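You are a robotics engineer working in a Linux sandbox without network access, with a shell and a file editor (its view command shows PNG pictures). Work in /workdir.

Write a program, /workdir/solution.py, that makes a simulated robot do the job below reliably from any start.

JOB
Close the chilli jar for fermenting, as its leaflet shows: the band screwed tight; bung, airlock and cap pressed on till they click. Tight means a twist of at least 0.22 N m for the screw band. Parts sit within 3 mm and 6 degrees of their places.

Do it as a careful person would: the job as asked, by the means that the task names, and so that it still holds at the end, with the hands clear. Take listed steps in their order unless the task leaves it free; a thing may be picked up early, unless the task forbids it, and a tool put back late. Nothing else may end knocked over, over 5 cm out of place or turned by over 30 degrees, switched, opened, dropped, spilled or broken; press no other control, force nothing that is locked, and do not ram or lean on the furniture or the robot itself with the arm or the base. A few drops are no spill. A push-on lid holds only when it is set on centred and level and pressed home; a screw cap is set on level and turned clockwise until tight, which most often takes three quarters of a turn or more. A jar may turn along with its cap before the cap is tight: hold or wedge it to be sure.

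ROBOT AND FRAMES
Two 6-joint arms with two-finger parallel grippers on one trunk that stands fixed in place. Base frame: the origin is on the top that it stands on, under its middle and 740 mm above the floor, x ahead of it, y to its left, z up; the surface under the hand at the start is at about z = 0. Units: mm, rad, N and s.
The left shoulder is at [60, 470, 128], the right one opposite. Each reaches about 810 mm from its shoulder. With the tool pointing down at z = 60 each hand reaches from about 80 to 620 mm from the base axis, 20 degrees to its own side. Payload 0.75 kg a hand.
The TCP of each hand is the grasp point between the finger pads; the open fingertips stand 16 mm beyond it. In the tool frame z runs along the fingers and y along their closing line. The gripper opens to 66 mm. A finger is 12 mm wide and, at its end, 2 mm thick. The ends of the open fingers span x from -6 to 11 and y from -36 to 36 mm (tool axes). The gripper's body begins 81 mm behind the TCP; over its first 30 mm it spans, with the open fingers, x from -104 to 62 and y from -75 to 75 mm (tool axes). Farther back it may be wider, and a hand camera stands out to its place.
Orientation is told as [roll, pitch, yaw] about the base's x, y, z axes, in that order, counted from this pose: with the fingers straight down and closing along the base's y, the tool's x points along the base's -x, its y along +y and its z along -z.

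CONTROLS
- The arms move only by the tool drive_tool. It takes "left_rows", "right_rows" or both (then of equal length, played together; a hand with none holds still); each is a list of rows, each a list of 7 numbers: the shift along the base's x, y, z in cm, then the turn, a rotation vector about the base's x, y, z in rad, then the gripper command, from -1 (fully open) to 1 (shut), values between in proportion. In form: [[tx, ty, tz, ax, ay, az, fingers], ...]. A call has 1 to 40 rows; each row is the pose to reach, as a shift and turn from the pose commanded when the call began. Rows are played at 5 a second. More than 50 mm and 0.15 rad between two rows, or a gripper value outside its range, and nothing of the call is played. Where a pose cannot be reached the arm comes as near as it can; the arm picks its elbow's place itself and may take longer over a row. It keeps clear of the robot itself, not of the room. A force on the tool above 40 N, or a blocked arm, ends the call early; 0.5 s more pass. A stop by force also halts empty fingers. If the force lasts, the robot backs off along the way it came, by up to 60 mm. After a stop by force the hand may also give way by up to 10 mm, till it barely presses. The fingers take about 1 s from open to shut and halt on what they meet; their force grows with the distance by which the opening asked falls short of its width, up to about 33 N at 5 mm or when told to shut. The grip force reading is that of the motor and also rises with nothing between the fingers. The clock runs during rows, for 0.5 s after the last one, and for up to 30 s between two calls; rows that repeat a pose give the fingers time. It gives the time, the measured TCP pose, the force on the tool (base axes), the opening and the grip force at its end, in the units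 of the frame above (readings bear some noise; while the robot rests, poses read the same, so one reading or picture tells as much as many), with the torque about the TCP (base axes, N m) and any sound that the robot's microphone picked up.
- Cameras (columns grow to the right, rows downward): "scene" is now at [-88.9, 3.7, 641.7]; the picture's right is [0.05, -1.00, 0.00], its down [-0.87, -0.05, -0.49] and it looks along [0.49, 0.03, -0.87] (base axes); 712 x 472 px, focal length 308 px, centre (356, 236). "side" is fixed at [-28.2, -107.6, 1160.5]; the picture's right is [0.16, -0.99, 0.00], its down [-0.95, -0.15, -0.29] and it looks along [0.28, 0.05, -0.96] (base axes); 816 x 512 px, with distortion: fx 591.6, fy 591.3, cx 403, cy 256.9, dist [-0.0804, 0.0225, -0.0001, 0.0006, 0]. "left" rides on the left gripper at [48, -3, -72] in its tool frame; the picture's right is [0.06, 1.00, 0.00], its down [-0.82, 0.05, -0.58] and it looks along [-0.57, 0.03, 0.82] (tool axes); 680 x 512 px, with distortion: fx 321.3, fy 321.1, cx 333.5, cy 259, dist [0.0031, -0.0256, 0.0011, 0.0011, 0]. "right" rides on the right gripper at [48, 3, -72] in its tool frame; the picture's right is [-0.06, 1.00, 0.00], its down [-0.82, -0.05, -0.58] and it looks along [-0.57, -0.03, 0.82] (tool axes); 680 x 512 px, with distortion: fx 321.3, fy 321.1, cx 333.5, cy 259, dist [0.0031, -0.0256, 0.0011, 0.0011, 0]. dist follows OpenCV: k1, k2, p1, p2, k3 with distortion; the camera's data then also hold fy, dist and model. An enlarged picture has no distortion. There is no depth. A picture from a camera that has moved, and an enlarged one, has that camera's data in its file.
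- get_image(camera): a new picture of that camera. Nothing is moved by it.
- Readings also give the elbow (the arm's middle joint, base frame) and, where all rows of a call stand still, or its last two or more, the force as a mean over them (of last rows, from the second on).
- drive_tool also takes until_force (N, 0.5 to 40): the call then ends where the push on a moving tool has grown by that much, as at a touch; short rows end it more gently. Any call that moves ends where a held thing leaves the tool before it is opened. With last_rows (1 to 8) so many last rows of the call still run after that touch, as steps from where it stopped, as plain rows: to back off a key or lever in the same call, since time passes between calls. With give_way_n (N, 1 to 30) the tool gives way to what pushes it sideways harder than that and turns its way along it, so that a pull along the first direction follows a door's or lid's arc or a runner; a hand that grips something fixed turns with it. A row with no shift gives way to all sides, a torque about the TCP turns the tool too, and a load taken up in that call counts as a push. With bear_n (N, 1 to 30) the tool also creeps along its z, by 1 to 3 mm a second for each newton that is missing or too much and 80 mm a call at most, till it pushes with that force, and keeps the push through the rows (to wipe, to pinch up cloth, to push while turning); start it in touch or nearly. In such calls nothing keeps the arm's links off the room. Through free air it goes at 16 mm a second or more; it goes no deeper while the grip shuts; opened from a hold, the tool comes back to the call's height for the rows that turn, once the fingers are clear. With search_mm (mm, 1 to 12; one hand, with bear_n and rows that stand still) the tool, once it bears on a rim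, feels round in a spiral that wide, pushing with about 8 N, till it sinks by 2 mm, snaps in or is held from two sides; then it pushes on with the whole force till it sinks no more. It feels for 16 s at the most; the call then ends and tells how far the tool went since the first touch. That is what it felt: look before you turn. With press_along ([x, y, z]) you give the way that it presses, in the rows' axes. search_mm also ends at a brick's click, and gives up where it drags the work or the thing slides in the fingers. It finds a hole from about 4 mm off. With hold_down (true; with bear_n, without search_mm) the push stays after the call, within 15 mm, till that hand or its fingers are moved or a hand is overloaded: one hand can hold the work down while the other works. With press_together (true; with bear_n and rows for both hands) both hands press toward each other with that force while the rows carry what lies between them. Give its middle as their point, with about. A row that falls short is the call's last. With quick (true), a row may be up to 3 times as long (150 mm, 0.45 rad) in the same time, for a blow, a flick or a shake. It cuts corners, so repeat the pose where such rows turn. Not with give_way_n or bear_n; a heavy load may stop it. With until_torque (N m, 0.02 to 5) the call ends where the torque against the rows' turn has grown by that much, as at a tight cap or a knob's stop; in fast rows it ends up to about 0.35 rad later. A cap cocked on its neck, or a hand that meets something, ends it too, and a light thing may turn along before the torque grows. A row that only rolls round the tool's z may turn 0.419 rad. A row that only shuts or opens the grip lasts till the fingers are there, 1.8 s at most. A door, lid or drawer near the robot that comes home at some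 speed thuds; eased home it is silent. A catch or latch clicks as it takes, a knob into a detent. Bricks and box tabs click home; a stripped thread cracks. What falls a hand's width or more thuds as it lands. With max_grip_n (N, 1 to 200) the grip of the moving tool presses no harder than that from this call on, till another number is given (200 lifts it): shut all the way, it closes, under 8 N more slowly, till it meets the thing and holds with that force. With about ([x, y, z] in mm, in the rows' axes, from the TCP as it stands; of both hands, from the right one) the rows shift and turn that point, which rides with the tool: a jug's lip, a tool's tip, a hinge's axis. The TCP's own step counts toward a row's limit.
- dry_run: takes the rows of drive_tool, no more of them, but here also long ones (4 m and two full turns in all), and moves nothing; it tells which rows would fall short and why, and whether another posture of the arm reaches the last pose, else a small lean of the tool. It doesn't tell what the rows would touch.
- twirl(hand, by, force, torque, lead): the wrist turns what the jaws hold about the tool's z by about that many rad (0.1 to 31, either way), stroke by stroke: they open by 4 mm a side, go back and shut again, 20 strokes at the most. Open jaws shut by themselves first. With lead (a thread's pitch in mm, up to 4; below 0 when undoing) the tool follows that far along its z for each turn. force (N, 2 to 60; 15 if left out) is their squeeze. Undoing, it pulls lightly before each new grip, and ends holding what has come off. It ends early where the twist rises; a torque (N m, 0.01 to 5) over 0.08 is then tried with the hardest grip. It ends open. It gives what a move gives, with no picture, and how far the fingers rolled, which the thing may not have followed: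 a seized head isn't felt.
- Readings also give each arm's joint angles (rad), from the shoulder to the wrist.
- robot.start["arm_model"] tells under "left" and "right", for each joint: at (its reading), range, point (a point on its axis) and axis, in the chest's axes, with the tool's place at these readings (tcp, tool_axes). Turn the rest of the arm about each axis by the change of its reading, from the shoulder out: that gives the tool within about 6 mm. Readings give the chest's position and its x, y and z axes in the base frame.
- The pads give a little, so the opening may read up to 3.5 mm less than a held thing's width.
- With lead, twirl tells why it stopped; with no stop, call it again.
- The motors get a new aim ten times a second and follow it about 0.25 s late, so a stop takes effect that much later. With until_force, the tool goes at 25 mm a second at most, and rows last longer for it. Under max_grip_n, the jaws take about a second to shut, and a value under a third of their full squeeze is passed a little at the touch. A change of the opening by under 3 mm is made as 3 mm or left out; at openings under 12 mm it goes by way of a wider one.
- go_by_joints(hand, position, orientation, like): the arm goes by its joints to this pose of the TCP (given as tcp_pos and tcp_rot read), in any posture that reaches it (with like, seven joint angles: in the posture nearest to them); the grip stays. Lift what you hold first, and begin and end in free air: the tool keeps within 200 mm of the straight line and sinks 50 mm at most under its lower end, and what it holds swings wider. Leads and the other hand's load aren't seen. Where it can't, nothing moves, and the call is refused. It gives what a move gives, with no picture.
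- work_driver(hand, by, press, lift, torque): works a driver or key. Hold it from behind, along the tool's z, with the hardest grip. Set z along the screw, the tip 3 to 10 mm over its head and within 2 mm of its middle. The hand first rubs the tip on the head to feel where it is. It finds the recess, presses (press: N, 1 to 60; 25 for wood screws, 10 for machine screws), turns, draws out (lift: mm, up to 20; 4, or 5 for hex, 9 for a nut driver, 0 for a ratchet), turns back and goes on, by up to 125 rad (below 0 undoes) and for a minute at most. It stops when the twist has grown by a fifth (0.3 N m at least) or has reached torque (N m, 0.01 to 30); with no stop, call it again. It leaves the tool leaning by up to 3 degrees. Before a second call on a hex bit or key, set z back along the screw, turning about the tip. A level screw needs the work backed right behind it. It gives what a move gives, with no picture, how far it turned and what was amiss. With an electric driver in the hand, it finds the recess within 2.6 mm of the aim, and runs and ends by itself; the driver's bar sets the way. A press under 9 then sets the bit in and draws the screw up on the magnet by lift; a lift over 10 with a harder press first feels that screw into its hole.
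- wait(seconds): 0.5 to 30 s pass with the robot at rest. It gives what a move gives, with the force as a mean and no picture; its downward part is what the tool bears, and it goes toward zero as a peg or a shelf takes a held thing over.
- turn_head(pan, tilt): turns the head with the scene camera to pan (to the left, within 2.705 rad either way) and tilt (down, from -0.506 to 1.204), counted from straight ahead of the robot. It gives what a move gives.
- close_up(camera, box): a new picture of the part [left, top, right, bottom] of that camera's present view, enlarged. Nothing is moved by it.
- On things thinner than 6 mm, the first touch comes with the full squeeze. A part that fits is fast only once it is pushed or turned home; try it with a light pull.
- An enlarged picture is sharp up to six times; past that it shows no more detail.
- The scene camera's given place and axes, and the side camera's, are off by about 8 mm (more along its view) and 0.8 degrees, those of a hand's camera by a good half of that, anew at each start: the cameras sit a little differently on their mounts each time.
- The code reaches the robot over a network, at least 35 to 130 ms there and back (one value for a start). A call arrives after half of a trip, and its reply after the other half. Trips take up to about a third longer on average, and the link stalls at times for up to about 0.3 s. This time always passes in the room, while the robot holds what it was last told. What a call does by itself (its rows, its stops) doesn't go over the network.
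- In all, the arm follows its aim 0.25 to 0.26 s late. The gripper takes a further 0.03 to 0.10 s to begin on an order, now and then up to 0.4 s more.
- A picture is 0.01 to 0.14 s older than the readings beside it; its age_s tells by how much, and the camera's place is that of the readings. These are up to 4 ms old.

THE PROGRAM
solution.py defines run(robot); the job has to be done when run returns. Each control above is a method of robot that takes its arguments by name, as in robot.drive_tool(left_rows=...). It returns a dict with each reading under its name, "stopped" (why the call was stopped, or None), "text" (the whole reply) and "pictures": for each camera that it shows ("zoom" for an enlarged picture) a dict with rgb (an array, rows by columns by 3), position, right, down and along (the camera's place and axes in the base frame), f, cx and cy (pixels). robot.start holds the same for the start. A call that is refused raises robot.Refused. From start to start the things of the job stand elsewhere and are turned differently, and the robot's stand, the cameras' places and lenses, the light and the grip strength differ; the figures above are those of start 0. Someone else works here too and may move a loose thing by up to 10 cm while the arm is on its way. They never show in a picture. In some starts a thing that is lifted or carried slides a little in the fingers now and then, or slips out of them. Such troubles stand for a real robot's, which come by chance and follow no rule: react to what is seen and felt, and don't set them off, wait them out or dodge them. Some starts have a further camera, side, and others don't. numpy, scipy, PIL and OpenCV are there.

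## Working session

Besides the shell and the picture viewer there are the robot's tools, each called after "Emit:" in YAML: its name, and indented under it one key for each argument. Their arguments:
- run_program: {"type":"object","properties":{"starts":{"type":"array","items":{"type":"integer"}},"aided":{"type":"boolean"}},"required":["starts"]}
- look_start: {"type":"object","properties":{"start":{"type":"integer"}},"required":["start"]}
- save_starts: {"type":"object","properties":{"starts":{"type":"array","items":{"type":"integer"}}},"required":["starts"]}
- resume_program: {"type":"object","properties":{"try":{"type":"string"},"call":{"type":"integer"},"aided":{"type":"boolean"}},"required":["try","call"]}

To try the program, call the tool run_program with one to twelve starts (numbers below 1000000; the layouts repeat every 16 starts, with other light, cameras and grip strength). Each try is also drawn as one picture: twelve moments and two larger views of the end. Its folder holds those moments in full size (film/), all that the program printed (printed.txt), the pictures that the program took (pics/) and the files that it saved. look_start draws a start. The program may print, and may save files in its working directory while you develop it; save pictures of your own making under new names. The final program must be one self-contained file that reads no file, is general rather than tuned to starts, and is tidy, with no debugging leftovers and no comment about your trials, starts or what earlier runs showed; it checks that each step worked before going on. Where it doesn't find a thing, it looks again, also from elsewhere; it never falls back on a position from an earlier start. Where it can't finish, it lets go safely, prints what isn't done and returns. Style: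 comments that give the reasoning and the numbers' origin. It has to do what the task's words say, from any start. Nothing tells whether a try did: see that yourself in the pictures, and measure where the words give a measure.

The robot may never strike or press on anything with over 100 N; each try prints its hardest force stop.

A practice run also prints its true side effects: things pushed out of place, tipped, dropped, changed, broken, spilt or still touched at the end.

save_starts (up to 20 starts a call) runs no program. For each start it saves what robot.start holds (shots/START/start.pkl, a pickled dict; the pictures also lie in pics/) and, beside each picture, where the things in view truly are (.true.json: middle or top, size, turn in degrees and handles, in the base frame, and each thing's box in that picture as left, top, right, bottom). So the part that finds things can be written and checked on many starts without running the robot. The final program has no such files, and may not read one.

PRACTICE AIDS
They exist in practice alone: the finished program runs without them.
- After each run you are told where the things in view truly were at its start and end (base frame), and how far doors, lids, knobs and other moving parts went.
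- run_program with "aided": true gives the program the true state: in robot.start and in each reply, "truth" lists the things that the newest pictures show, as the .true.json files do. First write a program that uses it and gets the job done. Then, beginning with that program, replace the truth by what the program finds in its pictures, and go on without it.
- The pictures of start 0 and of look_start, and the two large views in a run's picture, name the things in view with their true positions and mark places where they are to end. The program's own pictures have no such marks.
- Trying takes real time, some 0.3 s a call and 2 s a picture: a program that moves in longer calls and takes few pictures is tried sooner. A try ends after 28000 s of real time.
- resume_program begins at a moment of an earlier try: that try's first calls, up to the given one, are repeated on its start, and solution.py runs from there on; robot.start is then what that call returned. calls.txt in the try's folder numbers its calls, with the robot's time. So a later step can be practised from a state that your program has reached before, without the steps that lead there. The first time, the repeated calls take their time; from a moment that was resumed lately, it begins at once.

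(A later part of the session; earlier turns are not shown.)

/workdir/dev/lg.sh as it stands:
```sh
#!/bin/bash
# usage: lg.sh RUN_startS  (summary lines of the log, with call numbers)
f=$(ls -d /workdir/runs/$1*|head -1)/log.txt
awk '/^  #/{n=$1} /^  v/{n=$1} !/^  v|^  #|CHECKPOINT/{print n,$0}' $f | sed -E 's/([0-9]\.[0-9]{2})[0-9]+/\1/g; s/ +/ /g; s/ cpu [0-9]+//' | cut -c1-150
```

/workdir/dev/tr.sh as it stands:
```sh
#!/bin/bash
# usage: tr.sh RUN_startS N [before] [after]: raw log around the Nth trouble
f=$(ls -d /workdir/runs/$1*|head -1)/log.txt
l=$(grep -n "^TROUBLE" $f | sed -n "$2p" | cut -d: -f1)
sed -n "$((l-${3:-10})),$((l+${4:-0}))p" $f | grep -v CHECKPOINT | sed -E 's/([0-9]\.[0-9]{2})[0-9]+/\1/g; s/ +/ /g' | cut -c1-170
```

```bash
cd /workdir; dev/lg.sh 047_start104 | awk '/STEP seal/{on=1} /STEP insert/{on=0} on' | cut -c1-110 | tail -32; echo; dev/lg.sh 047_start101 | awk '/STEP seal/{on=1} /SETON seal/{on=0} on' | cut -c1-120;  dev/tr.sh 047_start101 1 9 1; echo; dev/lg.sh 047_start93 | awk '/STEP insert/{on=1} /SETON insert/{on=0} on' | cut -c1-120
```

```text
#159 LOWER [-0.5 -0.7 0.5]
#162 STEP seal t 273.7
#162 PICK seal right cost 3.0 lean 0 at [180. 0. 0.] [0. 0. 1.] q [-1.39 0.6 1.4 0.05 1.14 -0.05]
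#180 LOWER [ 0.5 -0.7 -0.1]
#182 STEP seal t 305.8
#182 SETON seal q [-1.48 0.09 1.83 0.05 1.24 -0.4 ]
v185 HOLD seal True d [ 0.4 0.5 -1.8] tilt 0.3 w 3.4
v185 AIM [ 120.8 -120.3 106.2] mark [ 120.9 -121.8 -0. ]
v187 HOLD seal True d [-0. -0.1 0.2] tilt 0.2 w 3.4
v187 AIM [ 120.8 -120.9 106.5] mark [ 120.9 -121.7 -0. ]
#194 LOWER [-0.1 1.2 2.3]
#195 NESTLE 1.5 [-1.1 2.7 2.3]
#197 LOWER [-0.3 4.3 4.6]
#198 NESTLE 2.5 [-1.3 1.6 3.3]
#201 LOWER [1. 2.1 2.2]
#204 STEP seal t 343.4
v207 CHECK seal [0.64 3.74 1. ] 5.71 0 0.87
v207 TROUBLE the seal is not in its seat
#208 STEP seal t 348.9
#208 PICK seal right cost 2.2 lean 0 at [ 121. -117. 105.] [0.01 0.1 1. ] q [-1.47 0.19 1.7 0.05 1.36 -0.65]
#223 LOWER [-0.5 0.3 0.2]
#225 STEP seal t 376.1
#225 SETON seal q [-1.47 0.11 1.8 0.05 1.24 -0.65]
v227 HOLD seal True d [ 0.2 0.4 -1.3] tilt 3.6 w 3.4
v227 AIM [ 120. -116. 106.4] mark [ 120.9 -121. -0. ]
v229 HOLD seal True d [-0.1 -0. 0.1] tilt 0.1 w 3.4
v229 AIM [ 119.9 -116.1 106.3] mark [ 120.8 -120.9 -0. ]
#238 LOWER [-0. -0.3 1.6]
#239 NESTLE 1.5 [ 0.1 -0.4 1.7]
#241 LOWER [-0.1 1. 1.2]
#244 STEP seal t 404.0
v247 CHECK seal [-0.03 0.02 0.18] 2.31 0 0.88

v95 STEP seal t 168.6
v95 PICK seal left cost 6.0 lean 0 at [125. 291. 16.] [0. 0. 1.] q [ 1.08 -0.31 2.6 0. 0.88 0.05]
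#110 LOWER [-0.3 0.7 0.5]
#111 TROUBLE the fingers have not closed on the seal
#114 STEP seal t 193.5
#114 PICK seal left cost 6.1 lean 0 at [125. 291. 16.] [0. 0. 1.] q [ 1.1 -0.27 2.57 0. 0.87 -0.46]
#132 LOWER [ 1.1 -0. -0.2]
#134 STEP seal t 221.4
#153 STEP seal t 251.6
v159 CHECK seal [-0. 0.05 -0.02] 2.53 0 0.90
v159 STEP insert t 261.1
v159 PICK insert left cost 1.5 lean 0 at [292. 39. -0.] [0. 0. 1.] q [1.06 0.58 1.39 0. 1.19 0.82]
#172 LOWER [-0.3 1.2 -2.9]
#174 STEP insert t 283.1
#174 SETON insert q [1.62 0.07 1.82 0. 1.28 2.42]
v177 HOLD insert True d [-0.8 0.2 -3.2] tilt 0.4 w 25.1
v177 AIM [ 35.3 107.7 108.5] mark [ 36.4 103.6 0. ]
v179 HOLD insert True d [ 0.1 -0. -0. ] tilt 0.2 w 25.1
v179 AIM [ 35.9 107.8 108. ] mark [ 36.4 103.6 0. ]
#183 LOWER [-0. -1.3 -0. ]
#186 STEP insert t 301.1
v189 CHECK insert [ 0.01 0.07 -0.12] 0.45 0 0.78
v189 STEP band t 304.4
v189 PICK band left cost 1.9 lean 0 at [431. 377. 0.] [0. 0. 1.] q [ 0.24 0.28 1.92 0. 0.96 -1.32]
#204 LOWER [ 0.4 -0.3 0.3]
#206 STEP band t 329.7
#206 SETON band q [1.63 0.08 1.85 0. 1.23 1.12]
v210 HOLD band True d [0.5 0.2 0.4] tilt 0.2 w 58.3
v210 AIM [ 36. 106.2 111.7] mark [ 36.2 105.1 -0. ]
v212 HOLD band True d [-0. 0. 0.] tilt 0.0 w 58.3
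v212 AIM [ 35.6 105.6 112.1] mark [ 36.2 105.1 -0. ]
#221 LOWER [ 0.1 -0.8 5.2]
#229 STEP band t 369.1
v233 CHECK band [0.01 0. 4.69] 0.23 4.66 0.80
#239 LOWER [ 0. -0. 4.4]
#241 twist 0.25 0.14 3.0 0.4 34.9 28 -0.07 [-0. -1. 0.]
#242 twist 0.5 0.15 2.9 0.7 29.4 28 0.04 [ 0. -0. 0.]
#243 twist 0.75 0.14 2.7 0.8 28.5 28 -0.13 [-0. -0. 0.]
#243 LEFT 2.72
#245 STEP band t 394.1
v249 CHECK band [-0. -0.02 2.82] 0.17 2.72 0.80
#255 LOWER [ 0.1 -0.1 3.8]
#257 twist 0.25 0.18 2.4 0.6 32.3 28 -0.0 [-1. -3. 0.]
#258 twist 0.5 0.15 2.2 0.7 33.3 28 -0.12 [-1. -3. 0.]
#259 twist 0.75 0.13 2.0 0.9 31.8 28 -0.16 [-0. -2. 0.]
#259 LEFT 2.03
#261 STEP band t 419.1
v265 CHECK band [-0.01 -0.02 2.15] 0.12 2.03 0.80
#271 LOWER [1.3 0.3 3.3]
#273 twist 0.25 0.16 2.0 1.6 32.2 28 -0.19 [ 0. -0. 0.]
#274 twist 0.5 0.16 1.8 1.6 31.3 28 -0.32 [1. 1. 0.]
#275 twist 0.75 0.16 1.6 1.6 28.9 28 -0.2 [3. 3. 0.]
#275 LEFT 1.61
#277 STEP band t 443.8
v281 CHECK band [-0. 0. 1.68] 0.22 1.61 0.81
#291 LOWER [0.6 0.3 2.7]
#293 twist 0.25 0.19 1.5 1.0 30.0 28 0.15 [3. 1. 0.]
#294 twist 0.5 0.16 1.3 1.1 25.3 28 0.11 [2. 0. 0.]
#295 twist 0.75 0.17 1.3 1.2 24.1 28 0.15 [ 1. -0. 0.]
#295 LEFT 1.25
#297 STEP band t 473.8
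v301 CHECK band [-0. 0.01 1.32] 0.28 1.25 0.79
#307 LOWER [-0.3 0.1 2.3]
#309 twist 0.25 0.16 0.9 0.3 32.5 28 0.17 [ 0. -3. 0.]
#310 twist 0.5 0.19 0.8 0.4 25.8 28 -0.02 [-0. -4. 0.]
#311 twist 0.75 0.13 0.6 0.7 27.1 28 -0.1 [-0. -4. 0.]
#311 LEFT 0.61
#313 STEP band t 499.3
v317 CHECK band [ 0.01 -0.01 0.7 ] 0.20 0.61 0.81
#325 LOWER [-1.2 0.6 1.8]
#327 twist 0.25 0.2 0.3 1.7 31.2 28 0.02 [-1. -5. 0.]
#328 twist 0.5 0.16 0.3 1.7 26.2 28 0.32 [-1. -5. 0.]
#329 twist 0.75 0.17 0.2 1.7 29.7 28 0.18 [-3. -7. 0.]
#329 LEFT 0.17
#331 STEP band t 526.6
v335 CHECK band [0. 0.01 0.21] 0.22 0.17 0.79
#345 LOWER [0.2 0.1 1.4]
#347 twist 0.25 0.2 -0.0 0.6 30.0 28 -0.09 [-2. -7. 0.]
#348 twist 0.5 0.15 -0.2 0.7 27.6 28 -0.18 [-2. -6. 0.]
#349 twist 0.75 0.16 -0.4 1.2 22.7 28 0.23 [-1. -5. 0.]
#349 LEFT -0.37
#351 STEP band t 556.0
v355 CHECK band [-0. 0.01 0.07] 0.21 0 0.82
#361 LOWER [0. 0.2 0.9]
#363 twist 0.25 0.16 -0.5 0.6 36.0 28 -0.23 [-0. -3. 0.]
#364 twist 0.5 0.13 -0.6 0.9 26.7 27.0 -0.11 [ 1. -2. 0.]
#365 twist 0.75 0.18 -0.9 0.8 24.3 27.0 -0.09 [ 1. -1. 0.]
#365 LEFT -0.89
#367 STEP band t 581.3
v371 CHECK band [0.02 0.02 0.07] 0.18 0 0.79
#377 LOWER [0.9 0.5 0.4]
#379 twist 0.25 0.05 -1.0 1.4 26.9 28 0.18 [2. 1. 0.]
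#380 twist 0.5 0.16 -1.3 1.4 23.1 28 0.06 [ 1. -0. 0.]
#381 twist 0.75 0.15 -1.4 1.4 24.1 28 0.08 [ 1. -1. 0.]
#381 LEFT -1.40
#383 STEP band t 606.2
v387 CHECK band [0.01 0.01 0.04] 0.20 0 0.81
#391 LOWER [-0.7 0.9 0.3]
#393 twist 0.25 0.18 -1.4 1.2 33.9 28 -0.12 [-1. -5. 0.]
#394 twist 0.5 0.14 -1.6 1.3 26.8 28 0.07 [-0. -4. 0.]
#395 twist 0.75 0.17 -1.7 1.4 27.6 28 -0.07 [-1. -4. 0.]
#395 LEFT -1.67
#397 STEP band t 628.1
v401 CHECK band [ 0.01 0.01 -0. ] 0.22 0 0.80
#409 LOWER [-0.8 -0.2 -0.6]
#411 twist 0.25 0.15 -1.9 0.4 35.0 28 0.3 [-0. -4. 0.]
#412 twist 0.5 0.16 -2.2 0.2 33.0 28.0 0.05 [-2. -6. 0.]
#413 twist 0.75 0.13 -2.3 0.5 37.0 28.0 -0.43 [-2. -6. 0.]
#413 LEFT -2.34
#415 STEP band t 654.0
v419 CHECK band [-0.01 0. -0.15] 0.17 0 0.79
#426 LOWER [-0.1 0.5 -1. ]
#428 twist 0.25 0.17 -2.4 0.8 34.2 28 -0.38 [-1. -4. 0.]
#429 twist 0.5 0.24 -2.5 1.2 23.5 28 0.52 [ 1. -1. 0.]
#430 twist 0.75 0.33 -2.4 2.3 27.6 28 -0.66 [-3. -4. -0.]
#430 LEFT -2.36
#432 STEP band t 679.3
v436 CHECK band [-0.02 0. -0.2 ] 0.20 0 0.78
#441 LOWER [ 0.5 -0.3 -0.7]
#443 twist 0.12 0.57 -2.8 1.0 32.9 30 -0.14 [-3. -4. -0.]
#443 LEFT -2.75
#445 STEP band t 699.4
v448 CHECK band [ 0.01 0. -0.17] 0.10 0 0.82
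v448 STEP bung t 703.1
v448 PICK bung left cost 3.1 lean 20 at [ 195. -123. -0.] [0. 0. 1.] q [ 1.34 0.76 1.11 -0.02 0.95 0.06]
#471 LOWER [-0.3 0. -0. ]
#474 STEP bung t 739.1
#474 SETON bung q [ 1.53 -0.12 2.05 0.23 0.95 -0.66]
v477 HOLD bung True d [-2.9 0.4 2.8] tilt 1.2 w 20.1
v477 AIM [ 33.9 103.8 121.5] mark [ 34.2 102.9 -0. ]
v479 HOLD bung True d [ 0. 0.1 -0.1] tilt 0.3 w 20.1
v479 AIM [ 33.9 102.6 120. ] mark [ 34.3 102.9 -0.1]
#487 LOWER [ 0.2 -0.6 0.6]
#490 STEP bung t 763.1
v497 CHECK bung [-0.01 0.07 0.54] 0.44 0.59 0.78
#503 LOWER [0.6 0.4 0.1]
#504 press 6 -0.10
#505 press 8 -0.09
#506 press 10 -0.08
#507 press 12 -0.18
#508 press 14 -0.19
#509 press 16 -0.19
#510 press 18 -0.29
#511 press 20 -0.29
#512 press 22 -0.39
#513 press 24 -1.20
#513 LEFT -2.14
#515 STEP bung t 808.4
v518 STEP airlock t 812.4
v518 PICK airlock left cost 6.0 lean 90 at [401. 205. 16.] [0.99 0.12 0. ] q [ 0.59 0.49 1.56 -0. 1.12 -2.42]
#533 LOWER [-0.4 0.3 -0.1]
#535 STEP airlock t 841.4
#535 SETON airlock q [1.05 0.37 2.07 1.37 1.75 0.7 ]
v541 HOLD airlock True d [1.6 0.2 0.3] tilt 0.2 w 30.7
v541 AIM [ 34. 103.1 130.5] mark [ 35. 102.3 -0.1]
v543 HOLD airlock True d [-0.1 0. 0.1] tilt 0.0 w 30.7
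v543 AIM [ 33.9 103.4 130.4] mark [ 35. 102.4 -0.1]
#556 LOWER [ 0.4 -0. 0.7]
#559 STEP airlock t 882.5
v564 CHECK airlock [-0.02 0.35 0.51] 0.50 0.66 0.50
#572 LOWER [ 0.4 -0.3 0.4]
#573 press 6 -0.10
#574 press 8 -0.09
#575 press 10 -0.19
#576 press 12 -0.29
#577 press 14 -1.40
#577 LEFT -1.95
#579 STEP airlock t 916.3
v582 STEP float t 919.4
v582 PICK float left cost 1.2 lean 0 at [205. 23. 0.] [0. 0. 1.] q [ 1.25 0.5 1.47 -0. 1.19 -0.31]
#602 LOWER [-0.1 -0.3 -0.3]
#604 STEP float t 951.0
#604 SETON float q [ 1.63 0.03 1.68 -0. 1.45 2.43]
v608 HOLD float True d [-0.9 0.3 -2.1] tilt 0.4 w 19.2
v608 AIM [ 33.3 103. 180.5] mark [ 34.1 102.5 -0. ]
v610 HOLD float True d [-0. 0. 0.] tilt 0.0 w 19.2
v610 AIM [ 33.6 102.9 180.5] mark [ 34.2 102.5 -0. ]
#626 LOWER [ 0.4 -0.5 0.5]
#629 STEP float t 993.8
v632 CHECK float [0.49 0.88 0.07] 0.44 0 0.86
v632 STEP cap t 997.6
v632 PICK cap left cost 1.6 lean 0 at [218. 88. -0.] [0. 0. 1.] q [ 1.17 0.37 1.78 -0. 1.01 -0.12]
#651 LOWER [ 0. 0.6 -0.4]
#653 STEP cap t 1026.9
#653 SETON cap q [ 1.63 0.02 1.66 -0. 1.48 2.43]
v657 HOLD cap True d [-1.2 0.1 -0.5] tilt 0.3 w 37.8
v657 AIM [ 33.7 103.7 180.7] mark [ 33.9 102.4 -0. ]
v659 HOLD cap True d [ 0. -0. -0.] tilt 0.0 w 37.8
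v659 AIM [ 33.3 102.7 180.3] mark [ 34. 102.5 -0. ]
#673 LOWER [0.1 0.4 0.8]
#676 STEP cap t 1060.1
v679 CHECK cap [0. 0.06 0.71] 0.26 0.78 0.88
#683 LOWER [0.5 0.6 0.3]
#684 press 6 -1.47
#684 LEFT -2.19
#686 STEP cap t 1076.0
#691 END 1086.3
 #104 t180 l n2 [0. 0. 0.] p [148.2, 308.4, 62.7] F [0.8, -4.8, -0.1] T [0.02, -0.07, -0.03] w 21.4 0.1
 #105 t181 l n2 [ -2.04 -0.14 -13.52] p [147.8, 308.7, 50.8] F [2.2, 0.5, 2.8] T [0.07, 0.05, -0.06] w 21.4 0.0
 #106 t182 l n2 [ 0.91 -6.48 3.78] p [146.8, 305.9, 51.2] F [-1.3, 5.2, -1.6] T [0.01, -0.06, 0.03] w 21.4 0.1
 #107 t183 l n2 [ 0.08 6.23 -0.7 ] p [146.7, 307.1, 51.8] F [2.1, -5.2, -1.2] T [0.06, 0.09, -0.11] w 21.4 0.2
 #108 t184 l n2 [ -0.48 1.08 -15.04] p [147.4, 307.9, 38.3] F [0.3, -1.1, 3.6] T [0.07, 0.09, -0.01] w 21.4 0.1
 #109 t185 l n2 [-1.77 -1.31 -2.79] p [146.7, 307.4, 34.9] F [0.9, -0.7, 2.8] T [0.12, 0.0, -0.08] w 21.4 0.1
 #110 t187 l n6 [ 1.31 0.49 -0.88] p [146.5, 308.0, 34.5] F [-0.3, 0.6, 3.0] T [0.08, 0.02, -0.04] w 21.4 0.0
LOWER [-0.3 0.7 0.5]
 #111 t189 l n4 [0. 0. 0.] {'max_grip_n': 10} p [146.3, 307.2, 34.2] F [0.1, -3.4, 1.2] T [0.09, -0.04, 0.07] w 0.0 25.3
TROUBLE the fingers have not closed on the seal
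 #112 t191 l n5 [ 0.96 -2.93 3.49] p [145.2, 307.5, 34.4] F [-2.6, 2.3, -2.0] T [0.04, -0.04, 0.02] w 0.0 25.8

v130 STEP insert t 220.5
v130 PICK insert left cost 1.1 lean 0 at [338. 240. -0.] [0. 0. 1.] q [0.67 0.22 2. 0.05 0.92 0.12]
#141 LOWER [0. 0.3 0.2]
#142 TROUBLE the fingers have not closed on the insert
#145 STEP insert t 242.1
#145 PICK insert left cost 1.2 lean 0 at [338. 240. -0.] [0. 0. 1.] q [ 0.67 0.22 2. 0.05 0.92 -0.4 ]
v149 TROUBLE the insert is not where it was
#150 STEP insert t 249.7
#150 FIND insert [330.79 241.99 -0. ]
v153 FOUND insert [292. 162. -0.] [0. 0. 1.] 0.0
v153 PICK insert left cost 1.4 lean 0 at [292. 162. -0.] [0. 0. 1.] q [0.9 0.28 1.9 0.05 0.96 0.62]
#171 LOWER [-0.2 0.8 -0.2]
#173 STEP insert t 280.1
#191 STEP insert t 303.7
v194 CHECK insert [-0.06 0.08 0.26] 0.55 0 0.71
v194 STEP band t 306.5
v194 PICK band left cost 2.1 lean 0 at [138. 231. 0.] [0. 0. 1.] q [ 1.23 -0.08 2.42 0.05 0.8 0.69]
#207 LOWER [-0.2 0.2 -0.2]
#209 STEP band t 324.6
#209 SETON band q [1.52 0.03 1.91 0.05 1.2 0.72]
v212 HOLD band True d [-1.2 -0.2 -1.3] tilt 0.4 w 58.6
v212 AIM [ 70. 123.7 113.1] mark [ 70.2 120.8 0.1]
v215 HOLD band True d [ 0.1 0. -0. ] tilt 0.1 w 58.6
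v215 AIM [ 70. 122.6 113.8] mark [ 70. 121.3 0.2]
#227 LOWER [0.3 0. 5.2]
#235 STEP band t 367.0
v240 CHECK band [ 0. -0.03 2.74] 0.57 2.56 0.83
#247 LOWER [ 1. -0.5 5.9]
#249 twist 0.25 0.03 4.6 1.0 29.2 28 -0.47 [ 1. 4. -0.]
#250 twist 0.5 0.11 4.4 1.0 24.3 28 -0.48 [ 2. 7. -0.]
#251 twist 0.75 0.09 4.2 1.2 23.6 28 -0.3 [ 5. 10. -0.]
#252 twist 1.0 0.11 4.0 1.2 23.2 28 0.03 [ 7. 12. -0.]
#253 twist 1.25 0.1 3.9 1.2 27.2 28 0.14 [ 6. 12. -0.]
#254 twist 1.5 0.11 3.5 1.3 24.1 28 0.4 [ 5. 11. -0.]
#255 twist 1.75 0.1 3.3 1.1 27.8 28 -0.05 [ 2. 12. -0.]
#256 twist 2.0 0.08 3.1 0.9 31.4 28 0.07 [ 2. 12. -0.]
#257 twist 2.25 0.11 3.1 0.9 23.0 28 0.6 [ 2. 12. -0.]
#258 twist 2.5 0.0 2.9 0.9 28.9 28 0.09 [-1. 16. -0.]
#259 twist 2.75 0.09 2.6 0.8 26.0 28 0.27 [-2. 16. -0.]
#259 LEFT 2.64
#261 STEP band t 411.5
v266 CHECK band [0.01 0. 2.61] 0.53 2.64 0.85
#273 LOWER [0.4 0.2 4.4]
#275 twist 0.25 0.11 3.0 1.0 28.5 28 -0.32 [-2. 17. -0.]
#276 twist 0.5 0.11 2.5 1.1 23.3 28 -0.23 [-0. 19. -0.]
#277 twist 0.75 0.13 2.3 1.1 25.1 28 -0.23 [ 1. 20. -0.]
#278 twist 1.0 0.14 2.2 1.3 23.9 28 0.07 [ 2. 21. -0.]
#279 twist 1.25 0.13 2.0 1.4 25.7 28 0.01 [ 2. 21. -0.]
#280 twist 1.5 0.12 1.8 1.4 23.3 28 0.36 [ 1. 21. -0.]
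#281 twist 1.75 0.09 1.8 1.5 26.0 28 -0.31 [-1. 22. -0.]
#282 twist 2.0 0.12 1.5 1.4 23.1 28 0.04 [ 1. 21. -0.]
#283 twist 2.25 0.04 1.3 1.3 24.3 28 0.02 [ 1. 21. -0.]
#284 twist 2.5 0.09 1.4 1.3 26.4 28 0.19 [ 1. 21. -0.]
#285 twist 2.75 0.06 1.3 1.3 26.8 28 -0.1 [-0. 22. -0.]
#285 LEFT 1.25
#287 STEP band t 455.6
v292 CHECK band [-0. -0.01 1.18] 0.54 1.25 0.85
#298 LOWER [0.1 0.5 2.5]
#300 twist 0.25 0.06 0.8 1.1 33.9 28 -0.77 [-1. 18. -0.]
#301 twist 0.5 0.09 0.7 1.2 23.9 28 0.4 [ 2. 24. -0.]
#302 twist 0.75 0.09 0.5 1.3 29.4 28 -0.19 [-0. 21. -0.]
#303 twist 1.0 0.12 0.5 1.1 25.3 28 0.15 [ 1. 22. -0.]
#304 twist 1.25 0.33 0.5 3.3 28.2 28 -0.07 [-0. 22. -0.]
#305 twist 1.37 0.39 0.5 5.0 27.0 30 0.4 [-0. 22. -0.]
#305 LEFT 0.48
#307 STEP band t 490.4
v311 CHECK band [0.03 0. 0.1 ] 0.22 0 0.87
v311 STEP bung t 495.5
v311 PICK bung left cost 1.3 lean 0 at [247. 209. 0.] [0. 0. 1.] q [ 0.93 0.1 2.16 0.05 0.87 -0.66]
#325 LOWER [-0.4 0.4 0.4]
#327 STEP bung t 516.7
#327 SETON bung q [ 1.5 -0.01 1.87 0.05 1.27 0.7 ]
v330 HOLD bung True d [-2.4 0. 0.4] tilt 1.2 w 20.5
v330 AIM [ 74.3 123.5 121.8] mark [ 73.8 123.3 0.1]
v333 HOLD bung True d [ 0.2 -0.1 -0.4] tilt 0.3 w 20.5
v333 AIM [ 74.7 123.7 121.7] mark [ 73.8 123.3 0.1]
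#347 LOWER [0.1 0.3 0.6]
#350 STEP bung t 545.9
v353 CHECK bung [-0.18 0.11 1. ] 0.33 0.56 0.80
#360 LOWER [1.5 0.3 2.6]
#361 press 6 0.13
#362 press 8 0.04
#363 press 10 -0.04
#364 press 12 -0.02
#365 press 14 -0.02
#366 press 16 -0.13
#367 press 18 -1.03
#367 LEFT 0.60
#369 STEP bung t 577.0
v372 STEP airlock t 580.0
v372 PICK airlock right cost 5.5 lean 60 at [184. 141. 16.] [ 0.36 -0.93 0. ] q [-1.19 0.66 1.34 -0.56 0.77 1.03]
#395 LOWER [ 0.4 -0.4 -0.5]
#397 STEP airlock t 614.8
#397 SETON airlock q [-1.25 0.51 1.39 -1.23 0.98 -1.47]
v401 HOLD airlock True d [-0.1 -0. -1.2] tilt 0.1 w 30.8
v401 AIM [ 73.6 122. 131. ] mark [ 74.6 122.8 0. ]
v404 HOLD airlock True d [ 0. -0. -0.] tilt 0.0 w 30.8
v404 AIM [ 73.8 121.8 132. ] mark [ 74.6 122.8 0. ]
#415 LOWER [0.2 0.5 0.8]
#418 STEP airlock t 649.2
v424 CHECK airlock [-0.16 0.19 0.92] 0.38 0.79 0.50
#430 LOWER [1.1 0.1 2.5]
#431 press 6 -0.07
#432 press 8 -0.25
#433 press 10 -0.24
#434 press 12 -0.24
#435 press 14 -0.35
#436 press 16 -1.25
#436 LEFT 0.23
#438 STEP airlock t 687.0
v441 STEP float t 690.0
v441 PICK float left cost 2.8 lean 20 at [ 225. -112. 0.] [0. 0. 1.] q [ 1.27 0.71 1.11 0.06 0.96 -0.06]
#461 LOWER [ 0. -1. 0.8]
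#463 STEP float t 719.4
#463 SETON float q [ 1.5 -0.27 2.03 0.07 1.02 -0.1 ]
v466 HOLD float True d [ 0.6 -0.2 -0.4] tilt 0.8 w 19.2
v466 AIM [ 74. 123.1 181. ] mark [ 74. 123.1 0. ]
v468 HOLD float True d [-0. -0. 0.1] tilt 0.0 w 19.2
v468 AIM [ 74.9 123.7 181.3] mark [ 74. 123.1 0. ]
#481 LOWER [-1. -0.3 0.4]
#484 STEP float t 749.3
v488 CHECK float [-1.41 -0.01 0.58] 0.28 0 0.91
v488 STEP cap t 754.6
v488 PICK cap left cost 1.9 lean 0 at [272. 11. -0.] [0. 0. 1.] q [1.12 0.64 1.3 0.05 1.19 0.05]
#502 LOWER [-0.6 1.5 -1.9]
#505 STEP cap t 776.4
#505 SETON cap q [ 1.5 -0.04 1.73 0.05 1.45 0.7 ]
v508 HOLD cap True d [-0.3 -0. -2.1] tilt 0.4 w 37.8
v508 AIM [ 74.7 123.6 181.4] mark [ 74.4 123.3 0. ]
v510 HOLD cap True d [0. 0. 0.] tilt 0.1 w 37.8
v510 AIM [ 75.1 123.9 181.2] mark [ 74.4 123.2 0. ]
#518 LOWER [ 0. -0.3 1.3]
#521 STEP cap t 800.6
v524 CHECK cap [-0.01 0.01 1.37] 0.31 1.34 0.92
#532 LOWER [ 0.4 -1. 2.2]
#533 press 6 -0.05
#534 press 8 -0.15
#535 press 10 -1.07
#535 LEFT 0.11
#537 STEP cap t 824.2
#542 END 833.2
```

```bash
cd /workdir; wc src/*.py; cat build.py; cat src/g_bench.py
```

```text
   134    759   5385 src/a_geom.py
   159   1235   9076 src/b_shapes.py
   291   2010  15251 src/c_vision.py
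   115    728   6362 src/d_survey.py
   203   1382  10864 src/e_arm.py
    80    643   4607 src/f_room.py
   322   2487  18589 src/g_bench.py
   306   1983  16246 src/h_hands.py
   316   2016  16293 src/i_job.py
  1926  13243 102673 total
import glob,sys
src=''.join(open(f).read() for f in sorted(glob.glob('/workdir/src/[a-z]_*.py')))
open('/workdir/dev/main.py','w').write(src.rstrip()+'\n')
a=sys.argv[1:]
if a and a[0]=='final':open('/workdir/solution.py','w').write(src.rstrip()+'\n')
elif a:
    res=None if a[0]=='dev' else '%s/ck_%03d.pkl'%(glob.glob('/workdir/runs/%s*'%a[0])[0].split('/')[-1],int(a[1]))
    open('/workdir/solution.py','w').write(src+open('/workdir/dev/hooks.py').read()+'\nRESUME=%r;UPTO=%r\n'%(res,a[2] if len(a)>2 else None))
# ---------------------------------------------------------------- what stands where

# In the leaflet's order. The numbers follow from the sections above.
#   seat, rim:     the height of its place above the jar's foot, and the height that it has to clear on the way in
#   loose:         how far above that place it comes to rest before it is pressed or screwed home
#   slack:         how far off the jar's axis it may sit: the task's 3 mm, less a margin where nothing centres it;
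#                  the float is kept within 3 mm by the airlock's wall
#   width, grip:   what the fingers span, and the height on the part that their tips reach down to
#   squeeze, lean: the grip's force, and how far in degrees the tool may lean to the part's axis at the jar
#   waist:         height and diameter at which it is taken when it lies on its side or upside down
#   tips:          the opening that sets both fingertips on its top face, if it has to be pressed or tightened;
#                  the cap is pressed at its middle, as the tall airlock would lever the bung out under a push aside
# The rubber parts squash: the bung is held lightly, and the seal by its wall, so that both stay round.
Part = namedtuple('Part', 'seat rim loose slack width grip squeeze lean waist tips')
PARTS = {
    'weight': Part(80, 106.5, 0, 2.2, 14, 14.5, 20, 0, (5, 37), None),
    'seal': Part(104, 106.5, 0, 2.5, 3.4, 1.5, 10, 0, None, None),
    'insert': Part(104, 108, 0, 3, 26, 10, 20, 20, (6.5, 52), None),
    'band': Part(95, 112, 10, 3, 60, 6, 33, 0, (10, 60), 50),
    'bung': Part(113, 121, 2.5, 3, 23, 10.5, 3, 50, (13, 23), 15),
    'airlock': Part(115, 131, 2, 3, 32, 42, 33, 90, (42, 32), 27),
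    'float': Part(138, 181, 0, 6, 20, 30, 12, 50, (22, 20), None),
    'cap': Part(172.5, 181, 2.5, 3, 39, 3.5, 20, 50, (6.5, 39), 4),
}
PUSH_FITS = ('bung', 'airlock', 'cap')
RAILS = 16  # the height of the rails on which the seal is laid out
SPINS = pose(spin(Z, np.radians(np.arange(0, 360, 15))))


class Thing:
    def __init__(self, name):
        self.name, self.shape, self.part = name, SHAPES[name], PARTS.get(name)
        self.pose, self.mark, self.sure = None, None, False
        self.level = 0.0  # the height of what it rests on
        self.perched = False  # it lies on the jar, but not in its seat
        self.proud = None  # once it is in its seat: how much higher than home
        self.carried = False
        self.home = False  # it is fast, and has been seen in its seat since
        self.former, self.mistaken = None, []  # its last known spot; spots where it turned out not to be
        # Slopes of its axis at rest, the usual one first. The airlock cannot stand on its stem, nor the weight on its knob.
        self.slopes = {'jar': [0], 'seal': [0], 'airlock': [np.pi / 2, np.pi], 'insert': [0, np.pi],
                       'weight': [0, 2.3]}.get(name, [0, np.pi, np.pi / 2])

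    @property
    def astray(self):
        return self.part and (self.perched or self.pose is None and self.carried)

    @property
    def middle(self):
        return apply(self.pose, self.shape.middle[None])[0]

    @property
    def top(self):
        return self.pose[2, 3] + self.shape.depth(angle(self.pose[:3, 2], -Z))

    def corners(self, T=None, margin=0.0):
        ring = (self.shape.radius + margin) * SPINS[::3, :3, 0]
        return apply(self.pose if T is None else T, np.vstack([ring - Z * margin, ring + Z * (self.shape.height + margin)]))

    def posts(self):
        if self.name == 'jar':
            return [(*self.pose[:2, 3], 38, 86), (*self.pose[:2, 3], 28, 107)]
        shape = self.shape
        if abs(self.pose[2, 2]) > 0.9:
            return [(*self.middle[:2], shape.radius, self.top)]
        n = int(shape.height / shape.radius) + 1
        spots = apply(self.pose, np.outer((np.arange(n) + 0.5) / n * shape.height, Z))
        return [(x, y, np.hypot(shape.radius, shape.height / n / 2), self.top) for x, y, _ in spots]

    def at_rest(self, axis):
        """The direction nearest to this one that its axis can have at rest."""
        slope = min(self.slopes, key=lambda slope: abs(slope - angle(axis, Z)))
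        return unit(axis * [1, 1, 0]) * np.sin(slope) + Z * np.cos(slope)


class Bench:
    """What stands where on the table, as far as the pictures have shown."""

    def __init__(self, survey, arms):
        self.survey, self.arms = survey, arms
        self.things = {name: Thing(name) for name in SHAPES}
        self.jar = self.things['jar']
        self.restack()
        self.aids = []  # posts for the wooden holder and the seal's rest
        self.bare = None  # on the grid: how much like the empty mat it looks
        self.spots = []  # where things have surely stood
        self.open = norm(GRID, axis=-1) > 60  # all but the feet of the mast and the arms
        for arm in arms:
            self.open &= norm(GRID[..., :2] - arm.chain.shoulder[:2], axis=-1) > 110

    def standing(self, *but):
        held = [arm.held for arm in self.arms]
        return [thing for thing in self.things.values() if thing.pose is not None and thing not in (*held, *but)]

    def fitted(self):
        return [thing for thing in self.things.values() if thing.proud is not None]

    def room(self, *but):
        """The parts and the holder are set out to be got at, so there is a hand's room around them."""
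        # The seal's rest is lower than its rails, so that fingers can get at the seal.
        posts = [(x, y, radius, top - 4 * (top == RAILS)) for x, y, radius, top in self.aids]
        posts += [post for thing in self.standing(*but) for post in thing.posts()]
        (_, right), (far, left) = self.extent()
        # A part that is lost or askew may be standing on the jar.
        tops = [thing.part.rim + thing.shape.height for thing in self.things.values() if thing.astray]
        return Room(posts, far + 40, (right - 100, left + 250), max([self.jar.shape.top, *tops]) + 20)

    def extent(self):
        """The corners of the box in which the job's things have been seen; at first, all of the grid."""
        spots = self.spots if len(self.spots) > 4 else GRID[[0, -1], [0, -1], :2]
        return np.min(spots, 0), np.max(spots, 0)

    def free_spots(self, thing):
        """The roomiest spot of bare mat for the part in each patch between the arms, and in one before each arm."""
        reach = thing.shape.span / 2
        # Beside the jar there has to be room for the hand's body, too.
        gap = np.min([norm(GRID - [x, y, 0], axis=-1) - radius - 20 * (top > 80) for x, y, radius, top in self.room(thing).posts], 0)
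        gap = np.minimum(gap - reach, 40) - 100 * (1 - cv2.blur(self.bare, (int(2 * reach / CELL) + 10,) * 2))
        for near in [*itertools.product((110, 180, 250, 320), (-70, 0, 70)), (240, 200), (240, -200)]:
            off = np.abs(GRID[..., :2] - near).max(-1)
            best = np.unravel_index(np.where(off < 35, gap - off / 5, -np.inf).argmax(), gap.shape)
            if gap[best] > 8:
                yield GRID[best], gap[best]

    def find_holder(self, views):
        """A wooden holder, 120 x 50 x 26 mm, stands between the arms, in the way of low fingers."""
        def seen(colour, height):
            return np.max([from_above(view, view.tint(colour), height) for view in views], 0)

        self.bare, wood, best = seen('mat', 0), seen('wood', 18), (0.25, None, None)
        around = np.moveaxis(np.mgrid[-45:46, -45:46], 0, -1) * CELL
        for R in SPINS[:12, :2, :2]:
            beyond = (np.abs(around @ R) - [60, 27]).max(-1)
            inside, hem = beyond < 0, (beyond > 6) & (beyond < 24)
            score = cv2.filter2D(wood, -1, inside / inside.sum() - 1.5 * hem / hem.sum(), borderType=cv2.BORDER_REPLICATE)
            index = np.unravel_index((score * self.open * (np.abs(GRID[..., 1]) < 270)).argmax(), score.shape)
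            if score[index] > best[0]:
                best = (score[index], GRID[index][:2], R[:, 0])
        _, middle, along = best
        self.aids = [post for post in self.aids if post[3] == RAILS]
        for thing in self.standing():
            self.bare[norm((GRID - thing.middle)[..., :2], axis=-1) < thing.shape.span / 2 + 10] = 1  # once it is gone
            if thing.level == RAILS and thing.name == 'seal':
                self.aids = [(*thing.middle[:2], 46, RAILS)]
        if middle is not None:
            self.aids += [(*(middle + step * along), 31, 26) for step in (-44, -15, 15, 44)]
            self.spots += [middle + [85, 0], middle - [0, 100]]

    # ---- keeping the record

    def set_down(self, thing, T, level, doubt=300):
        """Note a thing's new place; one that stands upright on the table serves as a landmark."""
        thing.pose, thing.level, thing.mark, thing.former = T, level, None, T[:3, 3] * [1, 1, 0]
        thing.perched, thing.proud = level > 50, None
        if T[2, 2] > 0.99 and not thing.perched:
            thing.mark = self.survey.new_mark(thing.former + Z * level, doubt)
        self.restack()

    def seat(self, thing, proud):
        """Note a part in its seat. The jar slides easily, so after each touch it counts as a new landmark."""
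        thing.proud, thing.perched = proud, False
        self.set_down(self.jar, self.jar.pose, 0, doubt=2)

    def forget(self, thing):
        thing.pose, thing.mark, thing.proud, thing.perched = None, None, None, False
        self.restack()

    def doubt(self, thing):
        thing.mistaken.append(thing.middle)
        self.forget(thing)

    def restack(self):
        self.jar.shape = Stack([(thing.shape, thing.part.seat + thing.proud) for thing in self.fitted()])
        for thing in self.fitted():
            thing.pose = None if self.jar.pose is None else shifted(self.jar.pose, Z * (thing.part.seat + thing.proud))

    def adjust(self, view):
        self.survey.adjust()
        for thing in self.things.values():
            if thing.mark is not None:
                thing.pose = pose(origin=self.survey.marks[thing.mark])
        self.restack()
        self.furnish(view)

    def furnish(self, view):
        view.pose = self.survey.camera(view.camera, view.stance)
        view.solids = [(thing.shape, thing.pose) for thing in self.standing()]
        view.solids += [(arm.held.shape, arm.tool @ arm.hold) for arm in self.arms if arm.held]
        if self.jar.pose is not None:
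            view.solids.append((FILLING, self.jar.pose))
        return view

    # ---- measuring what is known

    def track(self, view, thing, slack=3.0):
        """Measure a thing near the place where it is expected."""
        scatter = self.survey.scatter(view, thing.middle, thing.mark)
        T = slide(view, thing.shape, thing.pose, min(3 * scatter + slack, 45))[1]
        found = fit(view, thing.shape, T, [scatter + 3] * 3 + [0.05 if abs(T[2, 2]) > 0.9 else 0.1] * 2)
        # The clear airlock has faint edges on the mat, but their directions still tell.
        if found.share > 0.2 and (found.support > 0.25 or likeness(view, thing.shape, found.pose) > 0.2):
            return found

    def sight(self, view):
        """Measure every landmark in the view, the largest first, as each narrows the search for the next."""
        self.furnish(view)
        seen = {}
        marks = [thing for thing in self.standing() if thing.mark is not None
                 and view.shows(thing.corners(), thing.shape).mean() > 0.5]
        for thing in sorted(marks, key=lambda thing: -thing.shape.span * view.scale(thing.middle)):
            found = thing.shape.span * view.scale(thing.middle) > 25 and self.track(view, thing)
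            if found:
                seen[thing] = inv(view.pose) @ found.pose, found
                self.survey.add(view, thing.mark, found, thing.shape.radius)
                self.adjust(view)
        return {thing: found._replace(pose=view.pose @ local) for thing, (local, found) in seen.items()}

    def settled(self, thing, found):
        """A fitted pose, drawn toward the known level and slope of the thing at rest."""
        T = found.pose
        if thing.perched:
            return T
        axis = T[:3, 2]
        want = thing.at_rest(axis)
        height = thing.level + thing.shape.depth(angle(want, Z))
        rows, pulls = [np.r_[T[2, :3], 0, 0] / 0.6], [(height - T[2, 3]) / 0.6]
        for about in (X, Y) if abs(want[2]) > 0.9 else [unit(np.cross(Z, axis))]:
            rows.append(np.r_[0, 0, 0, about @ T[:3, :2]] / 0.006)
            pulls.append(about @ swing(axis, want) / 0.006)
        rows = np.array(rows)
        step = np.linalg.solve(found.sureness + rows.T @ rows, rows.T @ pulls)
        return T @ pose(rot(np.r_[step[3:], 0]), step[:3])

    def turned_over(self, view, thing, T):
        """The pose end for end, if that explains more of the picture's edges than T does."""
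        other = T @ pose(DOWNWARD, Z * thing.shape.height)
        if np.allclose(thing.at_rest(other[:3, 2]), other[:3, 2], atol=0.2):
            other = fit(view, thing.shape, slide(view, thing.shape, other, 8)[1], [3] * 3 + [0.05] * 2).pose
            # An edge in the right place agrees by 0.7 or so, one in the wrong place by 0.
            if other is not None and np.subtract(*[(agreement(view, thing.shape, P)[1] - 0.25).sum() for P in (other, T)]) > 10:
                return other

    # ---- finding what is not

    def grounded(self, view, thing, T):
        """Slide a fitted pose along the line of sight till something bears it; return that pose and level."""
        axis, middle = thing.at_rest(T[:3, 2]), apply(T, thing.shape.middle[None])[0]
        lift = thing.shape.depth(angle(axis, Z)) + axis[2] * thing.shape.height / 2
        posts = np.array([(0, 0, 9999, 0), *((x, y, radius - 9, top) for x, y, radius, top in self.aids),
                          *(post for other in self.standing(thing) for post in other.posts())])
        for level in sorted(set(posts[posts[:, 3] < 50, 3]), key=lambda level: abs(level + lift - middle[2])):
            spot = view.on_level(view.project(middle), level + lift) - Z * lift
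            under = norm(posts[:, :2] - spot[:2], axis=1) < posts[:, 2] + 0.3 * thing.shape.radius
            if posts[under, 3].max() == level:
                return thing.shape.resting(axis, spot), level
        return None, None

    def recognise_all(self, views):
        """The large things first, as small ones may lie on them; of the white ones, which look alike, the plain finds."""
        things = sorted(self.things.values(), key=lambda thing: -thing.shape.radius)
        for thing in things:
            self.recognise(views, thing, plainly=thing.shape.colour == 'white')
        for thing in things:
            if thing.shape.colour == 'white' and thing.pose is None:
                self.recognise(views, thing)

    def on_jar(self, view, thing, jar, least):
        """Note a part that shows on the jar with this likeness at least, in its seat or perched askew.

        One that was set there is sought in its seat, one that was lost in any pose.
        """
        part, shape, foot = thing.part, thing.shape, jar[:3, 3]
        guesses = [(pose(origin=foot + Z * (part.seat + (thing.proud or 0))), 6)]
        if thing.pose is None:
            guesses += [(shape.resting(axis, foot + Z * part.rim), 30) for axis in directions([0.4, *thing.slopes], 8)]
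        for T, reach in guesses:
            found = fit(view, shape, slide(view, shape, T, reach)[1], [3, 3, 4, 0.1, 0.1])
            # Over the red filling a colour may not stand out; the jar's own edges give a support of 0.4 at most.
            if found.share and (likeness(view, shape, found.pose) > least or found.support > 0.5):
                off = apply(inv(jar) @ found.pose, shape.middle[None])[0] - shape.middle - Z * part.seat
                log('CHECK', thing.name, off, np.degrees(angle(found.pose[:3, 2], Z)), thing.proud, likeness(view, shape, found.pose))
                # What has yet to be pressed or screwed home stands up to 8 mm proud.
                if norm(off[:2]) > part.slack or angle(found.pose[:3, 2], Z) > 0.12 or off[2] > 5 + 7 * bool(part.tips):
                    self.set_down(thing, found.pose, found.pose[2, 3])
                elif thing.proud is None:
                    self.seat(thing, max(off[2], 0) * bool(part.tips))
                return True
        return False

    def recognise(self, views, thing, reach=np.inf, plainly=False):
        """Look for the thing within this reach of its last known spot, and note it if it is there."""
        area = self.open if thing.former is None else self.open & (norm(GRID - thing.former, axis=-1) < reach)
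        alike = [other for other in self.standing(*self.fitted()) if other.shape.colour == thing.shape.colour]
        finds = []
        # True finds have a likeness of 0.4 (the glass jar) to 0.9. What is unusual ranks lower:
        # an odd way of lying, lying on another thing, or far out from the others.
        for slopes, handicap in [(thing.slopes[:1], 0), (thing.slopes[1:], 0.12)][:2 - plainly]:
            for view in views if slopes and not any(find[0] > 0.5 for find in finds) else []:
                for score, found in search(self.furnish(view), thing.shape, area, slopes):
                    T, level = self.grounded(view, thing, found.pose)
                    if T is None or score < (0.55 if plainly else 0.33):
                        continue
                    middle = apply(T, thing.shape.middle[None])[0]
                    if all(norm((middle - other.middle)[:2]) > other.shape.radius + 5 for other in alike):
                        score -= handicap + 0.2 * (level > 0) + 0.3 * sum(norm(middle - spot) < 30 for spot in thing.mistaken)
                        finds.append((score - norm(middle[:2] - np.clip(middle[:2], *self.extent())) / 500, view, found, T, level))
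        if not finds:
            return False
        score, view, found, T, level = max(finds, key=lambda find: find[0])
        if thing.name == 'seal' and level == 0 and view.tint_at('wood', thing.corners(T, -10)).mean() > 0.3:
            self.aids.append((*view.on_level(view.project(T[:3, 3]), RAILS)[:2], 46, RAILS))
            T, level = self.grounded(view, thing, found.pose)
        self.set_down(thing, T, level)
        thing.sure = score > 0.7 or thing is self.jar or view.camera != 'scene'
        if thing.sure:
            self.spots.append(thing.middle[:2])
        if thing.mark is not None:
            self.survey.add(view, thing.mark, found, thing.shape.radius)
            self.adjust(view)
        return True
```

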